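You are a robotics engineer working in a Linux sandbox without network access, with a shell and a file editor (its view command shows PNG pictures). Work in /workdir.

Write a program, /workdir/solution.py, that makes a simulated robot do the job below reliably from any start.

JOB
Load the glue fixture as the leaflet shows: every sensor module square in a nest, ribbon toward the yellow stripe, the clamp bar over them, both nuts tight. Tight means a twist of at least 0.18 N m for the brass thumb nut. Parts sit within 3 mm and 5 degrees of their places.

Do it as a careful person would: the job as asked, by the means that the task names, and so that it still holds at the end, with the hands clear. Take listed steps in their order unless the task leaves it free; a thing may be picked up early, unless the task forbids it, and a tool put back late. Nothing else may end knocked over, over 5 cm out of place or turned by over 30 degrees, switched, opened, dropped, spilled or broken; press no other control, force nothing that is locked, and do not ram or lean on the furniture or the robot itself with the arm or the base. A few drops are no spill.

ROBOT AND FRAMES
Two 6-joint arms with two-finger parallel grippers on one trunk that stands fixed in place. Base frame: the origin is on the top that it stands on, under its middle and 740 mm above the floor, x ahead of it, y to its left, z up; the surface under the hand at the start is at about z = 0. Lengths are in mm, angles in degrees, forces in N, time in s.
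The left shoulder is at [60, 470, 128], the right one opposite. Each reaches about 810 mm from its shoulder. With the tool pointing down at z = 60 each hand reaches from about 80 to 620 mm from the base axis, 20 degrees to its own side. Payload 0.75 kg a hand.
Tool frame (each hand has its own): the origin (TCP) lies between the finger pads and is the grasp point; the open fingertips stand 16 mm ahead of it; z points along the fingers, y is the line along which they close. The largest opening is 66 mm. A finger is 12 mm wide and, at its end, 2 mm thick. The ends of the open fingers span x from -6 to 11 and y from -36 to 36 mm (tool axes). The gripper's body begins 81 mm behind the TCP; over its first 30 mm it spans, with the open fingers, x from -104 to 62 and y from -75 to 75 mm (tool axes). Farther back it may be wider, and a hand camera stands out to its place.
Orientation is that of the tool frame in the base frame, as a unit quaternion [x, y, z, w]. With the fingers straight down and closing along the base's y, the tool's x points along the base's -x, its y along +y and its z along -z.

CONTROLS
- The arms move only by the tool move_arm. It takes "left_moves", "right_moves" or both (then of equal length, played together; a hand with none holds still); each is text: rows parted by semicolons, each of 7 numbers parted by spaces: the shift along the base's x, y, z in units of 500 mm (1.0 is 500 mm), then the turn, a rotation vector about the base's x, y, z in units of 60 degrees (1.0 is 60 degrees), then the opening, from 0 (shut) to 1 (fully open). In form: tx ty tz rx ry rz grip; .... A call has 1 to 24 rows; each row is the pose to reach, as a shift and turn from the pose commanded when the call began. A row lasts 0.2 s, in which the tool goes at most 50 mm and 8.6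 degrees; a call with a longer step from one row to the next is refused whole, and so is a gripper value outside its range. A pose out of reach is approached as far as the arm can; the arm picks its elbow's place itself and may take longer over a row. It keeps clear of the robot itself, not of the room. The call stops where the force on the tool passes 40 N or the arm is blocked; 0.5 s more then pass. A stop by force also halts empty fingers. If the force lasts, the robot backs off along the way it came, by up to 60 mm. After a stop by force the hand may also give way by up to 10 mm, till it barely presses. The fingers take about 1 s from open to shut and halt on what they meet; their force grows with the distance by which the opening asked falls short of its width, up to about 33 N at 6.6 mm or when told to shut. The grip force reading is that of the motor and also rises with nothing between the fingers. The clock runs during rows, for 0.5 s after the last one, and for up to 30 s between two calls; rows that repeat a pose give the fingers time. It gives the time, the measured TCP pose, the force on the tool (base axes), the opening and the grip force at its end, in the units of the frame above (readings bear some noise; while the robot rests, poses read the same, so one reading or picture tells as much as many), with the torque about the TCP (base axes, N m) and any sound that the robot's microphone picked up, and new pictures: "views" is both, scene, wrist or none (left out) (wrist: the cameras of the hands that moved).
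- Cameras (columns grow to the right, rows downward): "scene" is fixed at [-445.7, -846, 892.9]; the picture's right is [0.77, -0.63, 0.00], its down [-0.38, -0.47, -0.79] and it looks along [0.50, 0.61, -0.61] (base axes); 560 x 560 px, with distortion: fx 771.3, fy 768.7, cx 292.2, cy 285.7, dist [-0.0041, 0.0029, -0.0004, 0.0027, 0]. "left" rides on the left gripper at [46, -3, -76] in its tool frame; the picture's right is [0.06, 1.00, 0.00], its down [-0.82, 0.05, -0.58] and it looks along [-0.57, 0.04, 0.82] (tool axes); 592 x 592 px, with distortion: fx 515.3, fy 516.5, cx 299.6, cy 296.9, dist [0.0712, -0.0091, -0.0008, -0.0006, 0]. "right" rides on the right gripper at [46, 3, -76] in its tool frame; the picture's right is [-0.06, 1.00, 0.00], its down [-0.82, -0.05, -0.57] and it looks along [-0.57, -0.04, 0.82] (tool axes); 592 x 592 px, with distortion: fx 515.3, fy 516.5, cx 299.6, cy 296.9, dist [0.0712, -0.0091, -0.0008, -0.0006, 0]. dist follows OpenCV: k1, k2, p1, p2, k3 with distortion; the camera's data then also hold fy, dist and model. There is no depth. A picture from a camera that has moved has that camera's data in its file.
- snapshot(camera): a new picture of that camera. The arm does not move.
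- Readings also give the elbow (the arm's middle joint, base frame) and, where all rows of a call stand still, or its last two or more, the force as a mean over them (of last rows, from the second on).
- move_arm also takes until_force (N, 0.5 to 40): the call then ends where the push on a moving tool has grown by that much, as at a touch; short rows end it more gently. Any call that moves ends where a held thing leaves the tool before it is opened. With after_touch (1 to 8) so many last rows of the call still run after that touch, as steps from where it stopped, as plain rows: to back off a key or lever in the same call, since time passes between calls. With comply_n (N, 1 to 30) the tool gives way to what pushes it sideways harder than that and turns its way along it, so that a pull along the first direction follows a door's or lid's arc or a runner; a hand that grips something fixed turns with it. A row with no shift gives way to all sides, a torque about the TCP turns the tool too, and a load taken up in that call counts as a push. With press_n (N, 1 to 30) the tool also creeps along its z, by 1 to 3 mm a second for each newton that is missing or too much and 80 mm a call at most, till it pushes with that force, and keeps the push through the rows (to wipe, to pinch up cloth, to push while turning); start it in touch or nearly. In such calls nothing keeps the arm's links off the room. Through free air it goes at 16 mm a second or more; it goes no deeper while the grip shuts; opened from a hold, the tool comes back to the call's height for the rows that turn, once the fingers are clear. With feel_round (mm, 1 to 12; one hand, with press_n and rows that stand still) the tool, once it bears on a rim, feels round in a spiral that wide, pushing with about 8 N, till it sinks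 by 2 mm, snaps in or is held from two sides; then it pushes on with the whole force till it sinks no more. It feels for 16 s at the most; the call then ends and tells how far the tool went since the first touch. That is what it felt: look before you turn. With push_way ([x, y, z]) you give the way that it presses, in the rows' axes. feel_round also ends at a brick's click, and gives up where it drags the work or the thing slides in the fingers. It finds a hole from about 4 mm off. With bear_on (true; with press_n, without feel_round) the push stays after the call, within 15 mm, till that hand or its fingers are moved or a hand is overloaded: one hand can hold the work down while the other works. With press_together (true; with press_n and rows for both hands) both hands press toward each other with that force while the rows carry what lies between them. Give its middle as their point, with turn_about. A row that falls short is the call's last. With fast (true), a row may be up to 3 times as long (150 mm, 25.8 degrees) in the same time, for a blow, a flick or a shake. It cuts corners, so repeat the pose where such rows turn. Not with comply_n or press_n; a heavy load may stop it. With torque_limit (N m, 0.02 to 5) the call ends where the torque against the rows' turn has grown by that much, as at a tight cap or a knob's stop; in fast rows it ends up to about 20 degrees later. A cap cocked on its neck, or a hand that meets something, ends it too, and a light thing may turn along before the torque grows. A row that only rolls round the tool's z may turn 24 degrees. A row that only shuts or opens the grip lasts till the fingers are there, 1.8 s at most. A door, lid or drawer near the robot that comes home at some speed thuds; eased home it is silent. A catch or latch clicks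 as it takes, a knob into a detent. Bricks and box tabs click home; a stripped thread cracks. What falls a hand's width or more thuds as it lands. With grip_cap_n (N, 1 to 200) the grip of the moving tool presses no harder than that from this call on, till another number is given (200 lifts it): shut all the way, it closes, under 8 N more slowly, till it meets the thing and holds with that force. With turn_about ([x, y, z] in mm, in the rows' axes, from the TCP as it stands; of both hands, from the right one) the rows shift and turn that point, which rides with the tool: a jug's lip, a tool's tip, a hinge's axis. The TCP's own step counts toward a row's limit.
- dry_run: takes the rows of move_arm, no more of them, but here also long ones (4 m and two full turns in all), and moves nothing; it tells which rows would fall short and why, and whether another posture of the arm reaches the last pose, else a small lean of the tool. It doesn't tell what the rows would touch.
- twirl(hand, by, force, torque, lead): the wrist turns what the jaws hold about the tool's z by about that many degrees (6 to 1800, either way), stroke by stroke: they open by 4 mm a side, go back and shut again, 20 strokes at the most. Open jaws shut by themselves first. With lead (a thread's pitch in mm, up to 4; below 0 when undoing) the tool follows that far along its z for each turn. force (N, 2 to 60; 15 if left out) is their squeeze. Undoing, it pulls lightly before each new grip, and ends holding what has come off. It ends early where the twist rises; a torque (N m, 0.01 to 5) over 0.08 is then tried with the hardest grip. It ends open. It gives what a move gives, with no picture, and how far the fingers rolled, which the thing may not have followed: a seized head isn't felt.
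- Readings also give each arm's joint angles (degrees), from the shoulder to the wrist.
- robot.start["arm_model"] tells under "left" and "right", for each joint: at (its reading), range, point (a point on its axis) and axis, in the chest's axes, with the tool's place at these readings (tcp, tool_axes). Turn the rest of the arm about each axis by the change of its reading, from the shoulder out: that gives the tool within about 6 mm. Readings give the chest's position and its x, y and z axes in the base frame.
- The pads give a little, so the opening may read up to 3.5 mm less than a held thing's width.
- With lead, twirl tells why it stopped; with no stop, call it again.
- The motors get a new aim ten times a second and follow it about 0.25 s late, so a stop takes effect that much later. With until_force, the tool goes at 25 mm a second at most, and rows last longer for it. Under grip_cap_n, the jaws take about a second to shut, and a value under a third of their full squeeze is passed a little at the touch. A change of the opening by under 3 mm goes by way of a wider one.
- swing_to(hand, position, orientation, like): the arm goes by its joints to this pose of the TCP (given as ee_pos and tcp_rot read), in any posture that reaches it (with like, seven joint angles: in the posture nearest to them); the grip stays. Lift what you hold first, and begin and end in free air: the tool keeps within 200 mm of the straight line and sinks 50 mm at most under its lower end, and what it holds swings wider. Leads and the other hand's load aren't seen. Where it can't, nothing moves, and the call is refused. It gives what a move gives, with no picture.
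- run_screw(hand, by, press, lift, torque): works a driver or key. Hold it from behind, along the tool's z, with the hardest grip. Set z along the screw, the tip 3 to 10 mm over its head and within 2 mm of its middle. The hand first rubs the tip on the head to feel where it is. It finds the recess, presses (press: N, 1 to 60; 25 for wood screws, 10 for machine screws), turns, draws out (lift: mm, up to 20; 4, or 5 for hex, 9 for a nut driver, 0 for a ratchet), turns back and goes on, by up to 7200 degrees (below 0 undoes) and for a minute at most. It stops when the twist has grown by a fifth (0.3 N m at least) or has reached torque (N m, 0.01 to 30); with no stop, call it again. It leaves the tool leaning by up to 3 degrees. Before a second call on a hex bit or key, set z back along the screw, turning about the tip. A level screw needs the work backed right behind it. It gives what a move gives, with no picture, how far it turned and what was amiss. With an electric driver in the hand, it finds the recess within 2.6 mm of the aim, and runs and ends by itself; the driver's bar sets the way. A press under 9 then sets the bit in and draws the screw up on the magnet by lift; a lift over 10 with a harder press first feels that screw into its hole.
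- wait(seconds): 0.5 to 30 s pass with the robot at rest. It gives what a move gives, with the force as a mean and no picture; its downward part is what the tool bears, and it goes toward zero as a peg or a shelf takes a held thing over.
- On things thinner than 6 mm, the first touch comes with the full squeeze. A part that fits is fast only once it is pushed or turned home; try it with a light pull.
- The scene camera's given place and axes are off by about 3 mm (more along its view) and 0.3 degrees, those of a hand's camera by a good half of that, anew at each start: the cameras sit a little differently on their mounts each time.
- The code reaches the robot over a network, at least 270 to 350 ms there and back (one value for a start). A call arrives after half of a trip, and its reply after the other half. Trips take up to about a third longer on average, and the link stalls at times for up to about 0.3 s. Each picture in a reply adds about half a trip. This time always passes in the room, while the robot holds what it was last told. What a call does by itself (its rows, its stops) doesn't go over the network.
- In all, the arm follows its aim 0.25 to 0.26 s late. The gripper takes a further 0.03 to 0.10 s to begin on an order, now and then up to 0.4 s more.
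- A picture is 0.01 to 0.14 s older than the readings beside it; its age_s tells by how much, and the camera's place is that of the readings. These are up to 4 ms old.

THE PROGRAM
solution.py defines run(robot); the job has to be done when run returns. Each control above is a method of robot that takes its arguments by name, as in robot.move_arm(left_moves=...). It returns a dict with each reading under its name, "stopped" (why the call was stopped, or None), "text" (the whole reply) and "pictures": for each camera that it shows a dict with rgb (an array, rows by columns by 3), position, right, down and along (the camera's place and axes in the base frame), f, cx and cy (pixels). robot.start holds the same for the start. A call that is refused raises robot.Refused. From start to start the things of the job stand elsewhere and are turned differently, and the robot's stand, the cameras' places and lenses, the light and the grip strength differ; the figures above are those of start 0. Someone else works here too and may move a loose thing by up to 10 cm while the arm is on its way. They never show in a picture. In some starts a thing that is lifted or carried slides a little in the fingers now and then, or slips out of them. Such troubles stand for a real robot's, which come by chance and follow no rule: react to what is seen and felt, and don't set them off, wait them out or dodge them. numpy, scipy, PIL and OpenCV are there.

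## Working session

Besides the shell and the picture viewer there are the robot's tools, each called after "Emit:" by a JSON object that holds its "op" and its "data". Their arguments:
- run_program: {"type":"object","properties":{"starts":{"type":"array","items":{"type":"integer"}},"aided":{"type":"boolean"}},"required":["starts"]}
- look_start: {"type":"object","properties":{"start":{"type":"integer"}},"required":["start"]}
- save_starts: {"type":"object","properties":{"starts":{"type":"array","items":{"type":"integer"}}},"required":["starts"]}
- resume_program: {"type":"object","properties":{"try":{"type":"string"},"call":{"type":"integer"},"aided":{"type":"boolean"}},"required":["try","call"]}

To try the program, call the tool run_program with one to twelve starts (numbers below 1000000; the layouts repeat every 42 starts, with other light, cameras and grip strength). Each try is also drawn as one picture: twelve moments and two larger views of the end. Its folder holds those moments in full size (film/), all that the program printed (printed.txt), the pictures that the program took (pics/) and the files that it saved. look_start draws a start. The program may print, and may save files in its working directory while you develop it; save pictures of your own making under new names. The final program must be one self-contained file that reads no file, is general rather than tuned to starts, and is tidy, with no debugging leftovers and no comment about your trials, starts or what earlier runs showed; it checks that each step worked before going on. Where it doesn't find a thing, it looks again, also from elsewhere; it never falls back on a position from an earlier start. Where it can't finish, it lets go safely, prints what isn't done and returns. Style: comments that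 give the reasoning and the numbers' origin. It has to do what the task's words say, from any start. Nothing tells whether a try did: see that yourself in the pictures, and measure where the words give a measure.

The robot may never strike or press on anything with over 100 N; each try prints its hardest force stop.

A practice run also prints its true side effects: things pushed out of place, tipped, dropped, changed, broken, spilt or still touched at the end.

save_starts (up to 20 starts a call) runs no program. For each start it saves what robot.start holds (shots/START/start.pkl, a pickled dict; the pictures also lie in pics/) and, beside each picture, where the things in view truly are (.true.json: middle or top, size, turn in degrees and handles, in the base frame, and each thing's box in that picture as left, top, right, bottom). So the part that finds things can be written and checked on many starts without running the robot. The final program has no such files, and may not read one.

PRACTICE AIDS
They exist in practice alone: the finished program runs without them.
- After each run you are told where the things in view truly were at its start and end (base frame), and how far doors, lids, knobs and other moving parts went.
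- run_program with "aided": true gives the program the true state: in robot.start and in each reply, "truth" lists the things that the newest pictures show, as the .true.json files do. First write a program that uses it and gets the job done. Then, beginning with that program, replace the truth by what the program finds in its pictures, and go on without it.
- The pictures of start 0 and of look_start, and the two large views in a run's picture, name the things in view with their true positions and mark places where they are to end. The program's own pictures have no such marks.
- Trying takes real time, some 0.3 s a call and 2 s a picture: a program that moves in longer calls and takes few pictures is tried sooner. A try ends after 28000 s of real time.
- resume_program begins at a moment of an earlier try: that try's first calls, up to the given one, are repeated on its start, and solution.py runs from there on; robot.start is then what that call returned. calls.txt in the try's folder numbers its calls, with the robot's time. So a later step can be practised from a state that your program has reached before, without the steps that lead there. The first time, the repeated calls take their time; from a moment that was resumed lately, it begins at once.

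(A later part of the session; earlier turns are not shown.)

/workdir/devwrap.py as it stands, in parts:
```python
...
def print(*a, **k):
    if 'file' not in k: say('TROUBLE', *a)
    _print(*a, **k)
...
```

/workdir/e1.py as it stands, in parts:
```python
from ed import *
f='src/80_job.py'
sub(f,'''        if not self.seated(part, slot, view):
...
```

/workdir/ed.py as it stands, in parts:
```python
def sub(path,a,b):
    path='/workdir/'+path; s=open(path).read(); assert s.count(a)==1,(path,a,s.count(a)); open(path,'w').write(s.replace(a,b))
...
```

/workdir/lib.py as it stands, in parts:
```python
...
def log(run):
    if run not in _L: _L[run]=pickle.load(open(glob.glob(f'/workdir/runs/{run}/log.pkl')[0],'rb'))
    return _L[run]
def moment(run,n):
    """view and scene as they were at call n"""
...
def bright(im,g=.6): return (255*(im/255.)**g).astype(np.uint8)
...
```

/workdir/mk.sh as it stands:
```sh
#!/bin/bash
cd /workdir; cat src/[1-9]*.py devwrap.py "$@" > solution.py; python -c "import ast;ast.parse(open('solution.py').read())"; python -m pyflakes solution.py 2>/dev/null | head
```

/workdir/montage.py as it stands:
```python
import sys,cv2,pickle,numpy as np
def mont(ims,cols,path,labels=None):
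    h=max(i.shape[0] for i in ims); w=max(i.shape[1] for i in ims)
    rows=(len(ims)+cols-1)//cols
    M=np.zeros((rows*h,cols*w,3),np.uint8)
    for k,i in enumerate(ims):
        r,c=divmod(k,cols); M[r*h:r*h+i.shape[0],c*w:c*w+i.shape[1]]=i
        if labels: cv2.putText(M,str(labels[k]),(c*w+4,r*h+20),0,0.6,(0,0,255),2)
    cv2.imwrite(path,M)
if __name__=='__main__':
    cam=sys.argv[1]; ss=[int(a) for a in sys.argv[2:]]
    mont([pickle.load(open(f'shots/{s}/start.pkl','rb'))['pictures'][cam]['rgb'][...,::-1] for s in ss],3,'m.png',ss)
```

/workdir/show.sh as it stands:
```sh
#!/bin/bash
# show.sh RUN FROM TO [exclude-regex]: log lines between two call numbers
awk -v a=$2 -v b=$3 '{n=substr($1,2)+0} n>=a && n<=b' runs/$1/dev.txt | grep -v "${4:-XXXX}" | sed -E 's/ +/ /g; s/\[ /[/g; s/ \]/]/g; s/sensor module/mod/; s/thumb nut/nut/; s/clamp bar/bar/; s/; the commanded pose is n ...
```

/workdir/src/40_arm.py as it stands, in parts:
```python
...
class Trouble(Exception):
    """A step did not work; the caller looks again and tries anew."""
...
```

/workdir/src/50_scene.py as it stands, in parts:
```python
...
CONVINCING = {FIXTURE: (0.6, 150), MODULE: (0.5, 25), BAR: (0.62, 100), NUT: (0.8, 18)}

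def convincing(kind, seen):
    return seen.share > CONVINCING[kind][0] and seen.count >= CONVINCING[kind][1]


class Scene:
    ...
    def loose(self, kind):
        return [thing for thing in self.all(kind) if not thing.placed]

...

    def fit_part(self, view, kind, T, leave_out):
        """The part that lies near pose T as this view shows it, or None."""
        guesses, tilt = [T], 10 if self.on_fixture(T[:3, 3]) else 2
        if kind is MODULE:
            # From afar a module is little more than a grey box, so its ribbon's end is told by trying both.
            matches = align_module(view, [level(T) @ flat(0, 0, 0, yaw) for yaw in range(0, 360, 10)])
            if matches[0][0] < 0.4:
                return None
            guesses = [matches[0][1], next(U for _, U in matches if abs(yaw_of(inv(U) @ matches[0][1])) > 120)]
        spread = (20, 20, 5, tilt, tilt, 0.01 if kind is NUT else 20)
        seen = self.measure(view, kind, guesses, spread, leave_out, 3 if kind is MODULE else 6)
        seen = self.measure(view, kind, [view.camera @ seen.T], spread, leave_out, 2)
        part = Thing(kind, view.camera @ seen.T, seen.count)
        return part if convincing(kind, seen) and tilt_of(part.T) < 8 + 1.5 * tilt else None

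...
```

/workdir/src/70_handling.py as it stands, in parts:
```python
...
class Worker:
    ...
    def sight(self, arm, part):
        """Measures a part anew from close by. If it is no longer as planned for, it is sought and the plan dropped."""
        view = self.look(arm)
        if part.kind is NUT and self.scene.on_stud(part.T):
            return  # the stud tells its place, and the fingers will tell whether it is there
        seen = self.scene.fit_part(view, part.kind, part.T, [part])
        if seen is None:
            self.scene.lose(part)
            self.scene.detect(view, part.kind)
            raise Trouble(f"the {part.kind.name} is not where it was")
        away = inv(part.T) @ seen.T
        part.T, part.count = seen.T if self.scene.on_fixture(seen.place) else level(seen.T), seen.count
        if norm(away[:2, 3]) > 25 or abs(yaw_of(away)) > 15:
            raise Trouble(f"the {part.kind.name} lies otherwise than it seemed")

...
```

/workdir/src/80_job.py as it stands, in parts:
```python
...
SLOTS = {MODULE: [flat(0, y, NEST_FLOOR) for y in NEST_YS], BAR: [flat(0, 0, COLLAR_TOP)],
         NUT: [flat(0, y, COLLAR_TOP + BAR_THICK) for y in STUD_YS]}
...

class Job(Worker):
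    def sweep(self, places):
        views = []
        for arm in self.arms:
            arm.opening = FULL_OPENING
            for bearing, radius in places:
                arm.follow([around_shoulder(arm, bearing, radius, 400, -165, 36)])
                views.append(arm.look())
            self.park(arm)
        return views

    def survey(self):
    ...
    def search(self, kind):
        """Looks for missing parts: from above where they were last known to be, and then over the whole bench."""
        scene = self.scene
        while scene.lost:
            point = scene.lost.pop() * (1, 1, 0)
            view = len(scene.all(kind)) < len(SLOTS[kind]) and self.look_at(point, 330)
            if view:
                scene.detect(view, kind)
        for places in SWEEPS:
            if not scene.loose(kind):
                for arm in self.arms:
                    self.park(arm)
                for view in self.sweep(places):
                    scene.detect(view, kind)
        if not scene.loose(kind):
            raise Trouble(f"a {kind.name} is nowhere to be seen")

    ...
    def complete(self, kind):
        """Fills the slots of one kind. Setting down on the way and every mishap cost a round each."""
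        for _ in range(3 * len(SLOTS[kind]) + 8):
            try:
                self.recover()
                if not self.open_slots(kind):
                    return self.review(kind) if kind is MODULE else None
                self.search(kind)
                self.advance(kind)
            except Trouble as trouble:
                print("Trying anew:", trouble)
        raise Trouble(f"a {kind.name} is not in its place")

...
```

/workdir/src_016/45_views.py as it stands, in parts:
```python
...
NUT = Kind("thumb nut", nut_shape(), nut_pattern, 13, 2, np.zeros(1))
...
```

```bash
cd /workdir && ./show.sh 021_start36 185 215; echo; ./show.sh 021_start30 236 262 "settled|nudge|slow"; echo; ./show.sh 021_start22 366 378 "settled|nudge|slow"; echo; ./show.sh 021_start9 190 204 "settled|nudge|slow"
```

```text
[185 397s] mod 0.84/221 moved [0. 0.1 -0.2 0.3 -0. -0.1] at [0.1 75.7 23.2 0.3 0.3 -0.] true [0. 76. 22.5] yaw 0 tilt 1
[185 397s] fixture 0.96/581 [-0. -0.1 0. 0. -0.1 0.]
[185 397s] off_slot [0.8 7.3] rel [0.1 0.8 7.1 0.3 0.3 -0.1] tips [-0.1 -0.5 13.]
[186 400s] pushed [0.7 0.2 -0.8 0.1 -0.2 0.1]
[187 401s] mod 0.90/243 moved [-0. 0. -0. -0. 0.2 -0.] at [-0.7 75.6 16.8 0.2 0.7 -0.2] true [0. 76. 16.5] yaw 0 tilt 1
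[187 401s] fixture 0.96/528 [-0. -0.1 0.3 -0.2 0.1 0.]
[187 401s] off_slot [1. 1.] rel [-0.7 0.6 0.8 0.2 0.7 -0.2] tips [-0.1 -0.5 13.1]
[188 403s] pushed [0.7 0.4 -2.5 0.2 -0.1 0.]
[189 404s] mod 0.81/227 moved [0.1 0.4 -0.1 1.4 -0.5 -0.] at [-0.4 75.6 16.4 1.5 0.1 -0.2] true [0. 75. 16.5] yaw 0 tilt 0
[189 404s] fixture 0.96/526 [-0. 0.1 0.1 -0.1 0.1 -0.]
[189 404s] off_slot [0.8 0.7] rel [-0.4 0.6 0.4 1.5 0.1 -0.2] tips [-0.1 -0.6 13.2]
[191 408s] opening 27 -> 26.8
[193 410s] fixture 0.98/680 [0.3 0.3 -0.1 0.1 -0.3 0.]
[193 410s] mod 0.81/245 moved [-0.5 0.4 0.9 2. 0.3 -0.1] at [-0.5 75.4 16.9 2. 0.3 -0.1] true [0. 75. 16.5] yaw 0 tilt 0
[193 410s] SEATED True mod
[194 413s] REVIEW
[196 418s] fixture 0.92/1046 [1.9 0.6 0.7 0.2 -0.6 0.2]
[196 418s] mod 0.80/121 moved [-0.7 0.3 -1. -0.1 2. 0.5] at [-0.7 75.3 15. -0.1 2. 0.5] true [0. 75. 16.5] yaw 0 tilt 0
[196 418s] SEATED True mod
[196 418s] mod 0.76/123 moved [0.1 -0.4 -0.3 -0.2 2.4 0.2] at [0.1 24.6 15.7 -0.2 2.4 0.2] true [1. 24. 16.5] yaw 0 tilt 0
[196 418s] SEATED True mod
[196 418s] mod 0.72/117 moved [-0. -0.1 -0.7 0.9 2.5 0.3] at [-0. -25.1 15.3 0.9 2.5 0.3] true [0. -25. 16.5] yaw 0 tilt 0
[196 418s] SEATED True mod
[196 418s] mod 0.78/114 moved [0. -0.8 -1.8 1.1 2.7 -0.6] at [0. -75.8 14.2 1.1 2.7 -0.6] true [1. -75. 16.5] yaw 0 tilt 0
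[196 418s] SEATED True mod
[196 418s] PICK left bar [97.3 -77. 2.1 -0.7 -0.9 -178.5] lean 0 width 45.8
[198 423s] bar 0.85/502 moved [-1.3 3.1 -1.2 -0.4 0.3 -0.3] at [-162.1 -233.1 0.9 -0.2 -0.2 -178.2] true [-162. -232. 0.] yaw -178 tilt 0
[198 423s] bar 0.84/501 moved [-0. 0. -0. -0. 0. 0.] at [-162.1 -233.1 0.9 -0.2 -0.2 -178.2] true [-162. -232. 0.] yaw -178 tilt 0
[200 427s] bar 0.82/641 moved [0.2 0.2 -0.1 0.2 -0.3 0.] at [-162.3 -233.2 0.7 -0.5 -0.4 -178.2] true [-162. -232. 0.] yaw -178 tilt 0
[200 427s] bar 0.82/642 moved [0. 0. -0. 0. -0. 0.] at [-162.3 -233.2 0.7 -0.5 -0.4 -178.2] true [-162. -232. 0.] yaw -178 tilt 0
[201 429s] slow [0.2 0.1 0.5 0.1 0.2 -0.1]
[202 431s] slow [-0.2 -0.7 0.9 -0.2 -0. -0.1]
[203 432s] slow [-0.6 -0.2 1.5 -0.3 -0. 0.]
[203 432s] nudge from [-0.8 -0.9 1.2 -0.5 -0.1 -0.1]
[204 434s] settled [-0.8 0.1 0.1 -0.3 -0. -0.1]
[205 436s] opening 0 -> 45.5
[207 439s] bar 0.69/585 moved [-0. -0. -0.2 0.2 -0.1 0.1] at [-161.7 -232.3 6.9 -0.3 0.4 -178.1] true [-161. -232. 6.] yaw -178 tilt 0
[207 439s] INSERT [0. 0. 28. 0. 0. 0.] q [86. 48.1 53.3 -0.1 79.2 -2.7]
[210 448s] move_arm stopped: stopped in row 8 (left hand): the held thing left the tool
[210 448s] TROUBLE Trying anew: the left arm was stopped (stopped in row 8 (left hand): the held thing left the tool)
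[212 450s] opening 12 -> 11.8
[212 450s] SEARCH [array([237.1, 63.9, 73.5])]
[214 456s] fixture 0.66/496 [-0.3 0.2 0.3 0. -0.4 0.1]
[214 456s] bar 0.75/423 moved [-2.6 2.6 13.3 8.9 -33.2 0.2] at [-34.3 -82.3 31.3 -10.1 -34.7 -60.2] true [-36. -81. 31.] yaw -60 tilt 34
[214 456s] bar 0.76/425 moved [0. 0. 0.1 0. -0.2 -0.] at [-34.3 -82.3 31.4 -10.1 -34.9 -60.2] true [-36. -81. 31.] yaw -60 tilt 34

[236 513s] bar 0.53/280 moved [0. -0. 0.1 -0.8 -0.2 0.1] at [0.4 0.9 40.5 -0.1 0.1 0.1] true [1. 1. 41.] yaw 0 tilt 3
[236 513s] fixture 0.94/250 [0. 0.3 0.3 0. -1.6 0.]
[236 513s] off_slot [1.1 12.7] rel [0.6 0.7 12.4 -0.1 0.5 0.1] tips [0.2 -0.7 6.9]
[237 516s] pushed [-0.2 0.1 0.4 0.1 -0.2 0.1]
[238 517s] bar 0.61/380 moved [-0.3 -0.5 -0.5 -0.1 4.2 0.] at [-0.1 -0.9 32.6 -0.8 4.9 -0.1] true [0. 0. 33.] yaw 0 tilt 3
[238 517s] fixture 0.97/299 [-0.1 0. 0.1 0. -1.1 -0.]
[238 517s] off_slot [0.9 6.1] rel [0.1 -0.9 4.6 -0.7 5.2 -0.1] tips [-0. -0.2 7.4]
[239 520s] pushed [-0.6 -1.2 -3.2 -0.2 0.1 0.1]
[240 521s] bar 0.67/410 moved [-0. 0. 0.1 -0. 0.6 0.] at [0.5 0.4 28.4 -0.5 5.6 -0.1] true [1. 1. 29.] yaw 0 tilt 3
[240 521s] fixture 0.99/271 [0.2 0. 0.1 0.1 -0.7 -0.]
[240 521s] off_slot [0.5 1.5] rel [0.4 0.3 0.4 -0.5 5.8 -0.] tips [-0. -0.3 7.4]
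[242 525s] opening 57 -> 57.6
[244 527s] fixture 0.99/374 [-0.2 -0.8 0.3 0.1 -0.4 -0.]
[244 527s] bar 0.70/420 moved [0.5 0.3 -0.3 -0.2 -2.1 0.1] at [0.5 0.3 27.7 -0.2 -2.1 0.1] true [0. 1. 28.] yaw 0 tilt 0
[244 527s] SEATED True bar
[245 530s] PICK left nut [346.5 -11.2 -4.6 0.1 -0.2 -0.] lean 0 width 25.5
[248 541s] fixture 0.72/328 [0.3 -1.4 2.5 -0.8 1.3 0.1]
[248 541s] nut 0.79/62 moved [-6.2 -1.7 2.3 0.3 0.1 -0.] at [77.1 42.2 -2.3 0.4 -0.1 0.9] true [78. 42. 0.5] yaw 147 tilt 0
[248 541s] nut 0.79/62 moved [0.1 0.1 0.3 0.3 0.1 -0.] at [77.2 42.2 -1.9 0.7 0.1 0.9] true [78. 42. 0.5] yaw 147 tilt 0
[248 541s] nut 0.81/63 moved [-0.4 0.1 -1.8 0.5 0.1 -0.] at [77.3 42.2 -1.8 0.5 0.1 0.9] true [78. 42. 0.5] yaw 147 tilt 0
[248 541s] nut 0.81/63 moved [-0. 0.1 0. 0.3 0.1 -0.] at [77.3 42.3 -1.8 0.8 0.2 0.9] true [78. 42. 0.5] yaw 147 tilt 0
[248 541s] TROUBLE Trying anew: the nut is not where it was
[248 541s] SEARCH [array([346.5, -11.2, -4.6])]
[248 541s] PICK left nut [340.5 -12.8 -1.8 0.8 0.2 -0.] lean 0 width 25.5
[251 554s] fixture 0.92/48 [-0.3 0. 7.3 1.6 -1.2 0.1]
[251 554s] nut 0.62/48 moved [3.1 0.4 -6. -0.3 -0.1 -0.] at [80.4 42.8 -7.8 0.5 0.1 0.9] true [78. 42. 0.5] yaw 147 tilt 0
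[251 554s] nut 0.65/51 moved [1.3 0. -3.2 0.1 0.1 -0.] at [81.7 42.9 -11. 0.6 0.2 0.9] true [78. 42. 0.5] yaw 147 tilt 0
[251 554s] nut 0.69/53 moved [2.3 1. -5.7 0.1 -0.3 0.] at [79.5 42.8 -5.7 0.1 -0.3 0.9] true [78. 42. 0.5] yaw 147 tilt 0
[251 554s] nut 0.92/72 moved [-1.3 -0.1 2.8 -0.2 -0.1 0.] at [78.2 42.6 -2.9 -0. -0.3 0.9] true [78. 42. 0.5] yaw 147 tilt 0
[251 554s] TROUBLE Trying anew: the nut is not where it was
[251 554s] SEARCH [array([340.5, -12.8, -1.8])]
[251 554s] PICK left nut [341.4 -12.5 -2.9 -0. -0.3 0.] lean 0 width 25.5
[254 566s] fixture 0.91/415 [-1.8 1.1 -2.8 0.3 0.8 0.]
[254 566s] nut 0.80/61 moved [-0.5 -0.4 1.5 0.3 -0.1 -0.] at [77.9 42.1 -1.5 0.3 -0.4 0.9] true [78. 42. 0.5] yaw 147 tilt 0
[254 566s] nut 0.81/62 moved [0.1 0. 0.2 0.2 -0.1 -0.] at [78. 42.1 -1.2 0.5 -0.5 0.9] true [78. 42. 0.5] yaw 147 tilt 0
[256 570s] fixture 0.93/356 [1.3 -0.7 2.8 -0.6 0.9 0.4]
[256 570s] nut 1.12/125 moved [-0.6 -0. 0.6 -0.1 -0.9 -0.] at [77.6 42. -0.6 -0.1 -0.9 0.9] true [78. 42. 0.5] yaw 147 tilt 0
[256 570s] nut 1.11/126 moved [0. 0. 0. 0. -0.1 0.] at [77.6 42. -0.6 -0.1 -1. 0.9] true [78. 42. 0.5] yaw 147 tilt 0
[257 576s] slow [0.4 -1.1 1.9 -0.5 -0.1 0.2]
[258 578s] slow [-0.6 1.4 0.5 0.1 0.1 -0.2]
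[259 579s] slow [-0.3 -0.1 -0.9 0.1 0.1 -0.]
[259 579s] nudge from [-0.9 1.3 -1.2 0.3 0.2 -0.2]

[366 842s] opening 38 -> 37.4
[369 849s] fixture 0.95/415 [0.5 -0.1 0.4 -0.1 -0.4 0.1]
[369 849s] nut 1.62/125 moved [-0.2 0.8 0.2 1.9 -1. 0.] at [-0.2 118.8 36.2 1.9 -1. 0.] true [0. 118. 35.5] yaw -66 tilt 0
[369 849s] SEATED True nut
[369 849s] PICK right nut [373.2 -314.5 -2.4 -0.3 0. 0.] lean 0 width 25.5
[372 859s] nut 1.00/77 moved [-0.4 0.5 -0.6 -0.2 -0.2 0.] at [204.7 -340.5 -0.6 -0.2 -0.2 0.5] true [204. -339. 0.5] yaw -108 tilt 0
[372 859s] nut 1.00/78 moved [0. -0. -0. -0.1 -0.2 0.] at [204.8 -340.5 -0.7 -0.3 -0.3 0.5] true [204. -339. 0.5] yaw -108 tilt 0
[372 859s] TROUBLE Trying anew: the nut is not where it was
[372 859s] SEARCH [array([373.2, -314.5, -2.4])]
[372 859s] PICK right nut [420.7 -343. -0.7 -0.3 -0.3 0.] lean 0 width 25.5
[374 864s] nut 0.95/72 moved [-0.2 -0.5 -0.5 -0.1 -0. 0.] at [204.5 -341. -1.2 -0.5 -0.3 0.5] true [204. -339. 0.5] yaw -108 tilt 0
[374 864s] nut 0.95/72 moved [0. -0. -0. -0.1 -0. 0.] at [204.5 -341.1 -1.2 -0.6 -0.3 0.5] true [204. -339. 0.5] yaw -108 tilt 0
[376 868s] nut 1.15/127 moved [-0.5 0.1 1.2 -0.1 1.9 -0.] at [204.1 -341. -0. -0.1 1.9 0.5] true [204. -339. 0.5] yaw -108 tilt 0
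[376 868s] nut 1.16/127 moved [-0.1 0. 0.1 0. 0.1 -0.] at [204. -341. 0.1 -0.1 2. 0.5] true [204. -339. 0.5] yaw -108 tilt 0
[377 873s] slow [1.2 -0.6 0.1 0. -0. -0.3]
[378 875s] slow [0.1 1.4 -1.4 0.1 -0.1 0.1]

[190 459s] fixture 0.91/636 [-0.2 0.6 0.2 0.1 0.1 -0.]
[190 459s] mod 0.78/225 moved [0.1 0.9 0.7 1.2 -0.5 -0.1] at [0.1 -74.1 16.7 1.2 -0.5 -0.1] true [0. -125. 16.5] yaw 0 tilt 0
[190 459s] SEATED True mod
[191 461s] REVIEW
[193 466s] fixture 0.89/1002 [0.3 2.5 -1.1 0.1 -0.5 0.4]
[193 466s] mod 0.90/123 moved [0.2 0.3 -1.5 0.4 2.3 0.5] at [0.2 75.3 14.5 0.4 2.3 0.5] true [1. 24. 16.5] yaw 0 tilt 0
[193 466s] SEATED True mod
[193 466s] mod 0.87/116 moved [-1. 0.2 -0.8 1.2 2.1 0.3] at [-1. 25.2 15.2 1.2 2.1 0.3] true [-1. -25. 16.5] yaw 0 tilt 0
[193 466s] SEATED True mod
[193 466s] mod 0.84/115 moved [-1. -0.2 -0.9 0.9 2.3 -0.1] at [-1. -25.2 15.1 0.9 2.3 -0.1] true [-1. -75. 16.5] yaw 0 tilt 0
[193 466s] SEATED True mod
[193 466s] mod 0.82/118 moved [0.1 0.4 -0.9 0.4 0.9 -0.5] at [0.1 -74.6 15.1 0.4 0.9 -0.5] true [0. -125. 16.5] yaw 0 tilt 0
[193 466s] SEATED True mod
[193 466s] PICK right bar [286.1 -407.6 5.7 -0.3 -0.7 3.] lean 0 width 45.8
[195 472s] fixture 0.85/174 [3.3 1.9 3.1 0.8 -0.6 -0.8]
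[195 472s] bar 0.87/502 moved [-6.3 -5. -5.3 0.3 0.1 -0.7] at [73.3 -314.9 0.3 -0. -0.6 3.6] true [74. -365. 0.] yaw 4 tilt 0
[195 472s] bar 0.87/500 moved [0. 0. -0. 0. 0. 0.] at [73.3 -314.9 0.3 -0. -0.6 3.6] true [74. -365. 0.] yaw 4 tilt 0
[197 476s] bar 0.05/41 moved [-6.3 5. -4.4 -4.8 -3. -2.6] at [66.7 -310.2 -4.1 -4.7 -3.1 1.] true [90. -459. 0.] yaw 4 tilt 0
[197 476s] bar 0.06/50 moved [0.1 -2.1 3.3 -2.2 -0.1 0.9] at [66.7 -312.1 -0.7 -6.9 -3.2 1.9] true [90. -459. 0.] yaw 4 tilt 0
[197 476s] bar 0.90/300 moved [-4.7 -1.2 0.7 0.1 -0. -2.9] at [89.3 -409.7 0.7 0.1 -0. 4.3] true [90. -459. 0.] yaw 4 tilt 0
[197 476s] bar 0.90/300 moved [-0. -0. 0. -0. 0. -0.] at [89.3 -409.7 0.7 0.1 -0. 4.3] true [90. -459. 0.] yaw 4 tilt 0
[197 476s] TROUBLE Trying anew: the bar is not where it was
[198 481s] SEARCH [array([280.2, -412.9, 0.3])]
[198 481s] PICK right bar [294.2 -508.1 0.7 0.1 -0. 3.1] lean 0 width 45.8
[200 484s] bar 0.88/506 moved [1.6 2.3 -0. 0.2 -0.6 0.] at [90.7 -407.3 0.7 0.3 -0.6 4.3] true [90. -459. 0.] yaw 4 tilt 0
[200 484s] bar 0.88/506 moved [0. 0. -0. 0. -0. 0.] at [90.7 -407.3 0.7 0.3 -0.6 4.3] true [90. -459. 0.] yaw 4 tilt 0
[202 488s] bar 0.92/695 moved [-0.3 -0.7 0.5 0.1 -0.5 -0.1] at [90.4 -408. 1.2 0.2 -0.5 4.3] true [90. -459. 0.] yaw 4 tilt 0
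[202 488s] bar 0.92/695 moved [0. -0. 0. 0. -0. -0.] at [90.4 -408. 1.2 0.2 -0.5 4.3] true [90. -459. 0.] yaw 4 tilt 0
[203 490s] slow [0. -0.4 -0.2 -0.1 -0.2 -0.1]
[204 492s] slow [-0.1 -0.1 1.3 0.1 0.2 0.2]
```

```bash
cd /workdir && cat > t28.py <<'E'
from lib import *
L=log('021_start6')
for n,h,rows,t,j,p,st,F in L['calls']:
    if 300<=n<=310 or 340<=n<=349: print(n,h,len(rows),(rows[-1,:6]*np.repeat((500,60),3)).round(1),np.array(j),np.array(p),np.array(F),bool(st))
E
python t28.py; sed -n 306,311p runs/021_start6/calls.txt | cut -c1-300
```

```text
300 left 1 [0. 0. 0. 0. 0. 0.] [ 66.3   9.9   0.  107.5   1.9  61.1 -23.3] [208.5 117.7  75.9] [ 0.4 -0.7  2.6] False
301 left 6 [-0.5  0.2 -7.   0.2  0.1 -0.1] [ 66.3  10.2   0.  108.4   2.   59.6 -23.5] [208.1 118.1  69.4] [-0.2 -1.6  2.4] False
302 left 4 [ 0.  -0.  -3.5  0.  -0.   0. ] [ 66.3  10.6   0.  108.5   2.   59.  -23.5] [208.6 117.6  66.1] [-0.7 -0.6  1.9] False
303 left 3 [ 0.8 -2.2  5.5 -0.7 -0.4  0. ] [ 66.3  10.7   0.  108.5   2.   59.2 -23.4] [208.2 118.1  66.1] [-0.9  0.9  0.4] False
304 left 4 [-0.2 -0.9  0.1 -0.2  0.1 -0.2] [ 66.3  10.7   0.  108.5   2.2  59.1 -23.4] [207.6 117.4  66.1] [ 0.9 -1.  -1. ] False
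305 left 5 [ 1.1  0.5 -0.   0.1 -0.3 -0.3] [ 66.3  10.7   0.  108.5   2.2  59.1 -23.9] [207.7 117.3  66.2] [ 0.4  1.7 -1.3] False
306 left 5 [ 0.4  0.3 -0.   0.1 -0.1  0.5] [ 66.2  10.7   0.  108.5   2.2  59.1 -23.7] [208.4 117.5  66.4] [ 0.1  0.7 -1.4] False
307 left 1 [ 0.  0.  0. -0. -0.  0.] [ 66.2  10.7   0.  108.5   2.2  59.1 -23.7] [208.4 117.4  66.5] [-0.9  0.6 -1.3] False
308 left 7 [ -0.8   1.9 -10.5   0.7   0.3   0. ] [ 66.4  11.1   0.  108.9   1.7  58.2 -23.4] [208.2 117.5  61.4] [ 0.7 -2.7  0.9] True
309 left 1 [ 0.  0.  0.  0.  0. -0.] [ 66.4  11.1   0.  108.9   1.8  58.2 -23.4] [208.2 117.5  61.4] [ 1.3 -2.1 -0.3] False
310 left 4 [ 1.9 -4.6 34.  -1.9 -0.8  0.1] [ 66.4   8.7   0.  106.6   1.9  62.1 -23.3] [208.4 115.   87.9] [ 0.2 -0.7 -4.5] False
340 left 5 [ 0.   0.6 -6.   0.2 -0.1  0. ] [ 66.9  11.1   0.  107.2   0.6  60.8   8.2] [208.5 116.5  68.8] [ 0.3 -0.1  3.1] False
341 left 4 [ 0.  -0.  -3.7 -0.  -0.   0. ] [ 66.9  11.4   0.  107.6   0.6  60.1   8.4] [208.5 116.9  65. ] [ 0.6 -0.6  2.6] False
342 left 3 [ 1.6 -1.9  5.6 -0.8 -0.2  0.3] [ 66.9  11.4   0.  107.7   0.6  60.    8.4] [208.4 117.   64.5] [-0.9  2.  -2.2] False
343 left 1 [ 0.  0.  0. -0.  0.  0.] [ 67.   11.4   0.  107.7   0.6  60.    8.4] [208.4 117.   64.6] [-0.3  1.7 -1. ] False
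344 left 7 [-0.9  2.1 -9.9  0.8  0.3  0. ] [ 67.   11.6   0.  108.2   0.5  59.    8.5] [208.6 116.8  61. ] [-1.7  4.1  4.2] False
345 left 2 [ 0.   0.   0.   0.1  0.1 11.5] [ 67.1  11.7   0.  108.2   0.2  59.1  17.6] [208.5 117.2  60.7] [-0.5  3.7  4.1] False
346 left 4 [-0.1  0.4 -4.3  0.1  0.1  0. ] [ 67.1  11.7   0.  108.1   0.1  59.1  18.1] [208.6 117.1  60.6] [-0.3  4.6 13.8] False
347 left 18 [   0.     0.     0.    -1.8   -1.5 -178.1] [  66.5   12.6    0.   107.2    1.8   61.1 -158.6] [207.  118.7  59.1] [-4.4  8.  10.6] False
348 left 3 [-0.9 -1.1  8.9  0.2  1.5  1.7] [  66.    13.4    0.   105.9    2.7   62.9 -158.7] [207.2 118.5  59.3] [-1.1  2.8 -4. ] False
349 left 8 [ 0.8 -1.9 12.7 -0.8 -0.3 -0. ] [  66.    13.5    0.   105.4    2.8   63.9 -158.4] [206.5 118.9  60.9] [  0.5  -2.1 -18.6] False
306 687.7 s move_arm
307 688.8 s move_arm
308 692.5 s move_arm
309 693.5 s move_arm
310 695.3 s move_arm
311 699.6 s move_arm
```

```bash
cd /workdir && cat > t29.py <<'E'
from lib import *
V,S=moment('021_start36',214)
V2,S=moment('021_start36',207)
im=np.hstack([bright(V.rgb[...,::-1]),bright(V2.rgb[...,::-1])]); cv2.imwrite('m.png',im)
print([(t['name'],t['centre'],t['yaw'],t['tilt']) for t in V.truth])
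L=log('021_start36')
for n,h,rows,t,j,p,st,F in L['calls']:
    if 204<=n<=212: print(n,h,len(rows),t,(rows[-1,:6]*np.repeat((500,60),3)).round(1),np.array(p),np.array(F),bool(st))
E
python t29.py
```

```text
[('sensor module', [260.0, 225.0, 30.0], 0.0, 0), ('sensor module', [261.0, 174.0, 30.0], 0.0, 0), ('sensor module', [259.0, 126.0, 30.0], 0.0, 0), ('sensor module', [261.0, 74.0, 30.0], 0.0, 0), ('clamp bar', [224.0, 69.0, 35.0], -150.0, 34), ('brass thumb nut', [334.0, -213.0, 8.0], -132.0, 0), ('brass thumb nut', [258.0, -182.0, 8.0], -172.0, 0), ('leaflet', [546.0, 121.0, 133.0], -80.0, 0), ('blue carrier tray', [260.0, 435.0, 4.0], -90.0, 0)]
204 left 3 434.0 [ 0.  -2.2  7.2 -0.8 -0.2 -0.1] [102.7 -77.9  22.7] [-0.8  9.  -1.1] False
205 left 1 435.9 [0. 0. 0. 0. 0. 0.] [102.8 -78.4  22.6] [-0.1  4.9 -0.3] False
206 left 5 437.8 [ 0.2 -2.3 22.1 -1.3 -0.1 -0.1] [102.5 -77.7  28.5] [ 0.1 -3.3 -5.5] False
207 left 1 438.8 [ 0.  0.  0. -0. -0.  0.] [102.5 -77.6  29. ] [ 0.6 -1.2 -6. ] False
208 left 6 441.4 [-0.5  3.4 57.   0.   0.  -0.6] [102.6 -76.9  84.2] [ 0.1 -2.8 -5. ] False
209 left 15 445.6 [111.   98.9  -7.7   4.8   1.8  89.7] [212.8  19.7  88. ] [ 3.1 -9.6 -2.9] False
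210 left 15 447.9 [ 47.7 140.6  -5.2   4.2   2.4  89.7] [239.1  72.8  92.3] [-3.4  5.6 -0.7] True
211 left 1 448.9 [0. 0. 0. 0. 0. 0.] [238.5  71.6  92.6] [-3.   6.   0.2] False
212 left 1 450.2 [0. 0. 0. 0. 0. 0.] [238.6  71.5  92.6] [-0.7  3.   0.8] False
```

View /workdir/m.png

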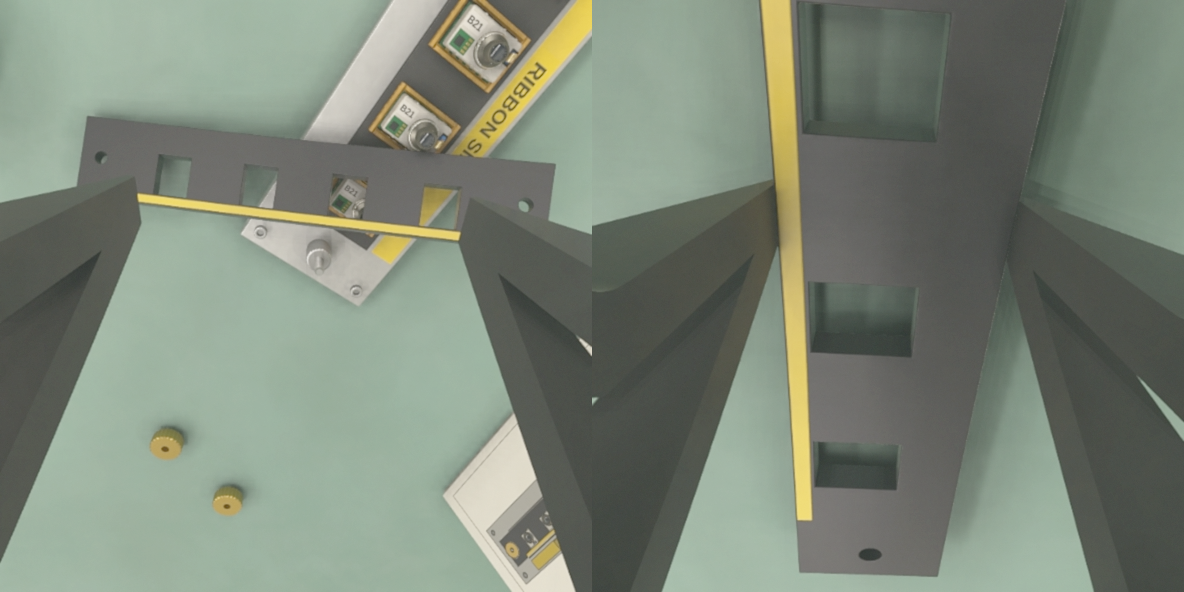

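```bash
cd /workdir && cp -r src src_021 && python - <<'E'
from ed import sub
sub('src/50_scene.py','''def convincing(kind, seen):
    return seen.share > CONVINCING[kind][0] and seen.count >= CONVINCING[kind][1]''','''def convincing(kind, seen, expected=False):
    """Where the thing is known to have been, no look-alike is to be feared and less will do."""
    return seen.share > CONVINCING[kind][0] * (0.75 if expected else 1) and seen.count >= CONVINCING[kind][1]''')
sub('src/50_scene.py','def fit_part(self, view, kind, T, leave_out):','def fit_part(self, view, kind, T, leave_out, expected=False):')
sub('src/50_scene.py','return part if convincing(kind, seen) and','return part if convincing(kind, seen, expected) and')
sub('src/70_handling.py','self.scene.fit_part(view, part.kind, part.T, [part])','self.scene.fit_part(view, part.kind, part.T, [part], part.kind is NUT)')
sub('src/80_job.py','''        for _ in range(3 * len(SLOTS[kind]) + 8):
            try:''','''        for _ in range(3 * len(SLOTS[kind]) + 8):
            if self.vain_searches > 1:
                break
            try:''')
sub('src/80_job.py','''        if not scene.loose(kind):
            raise Trouble(f"a {kind.name} is nowhere''','''        if not scene.loose(kind):
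            self.vain_searches += 1
            raise Trouble(f"a {kind.name} is nowhere''')
sub('src/80_job.py','''class Job(Worker):
''','''class Job(Worker):
    vain_searches = 0

''')
E
./mk.sh; nproc
```

```text
2
```

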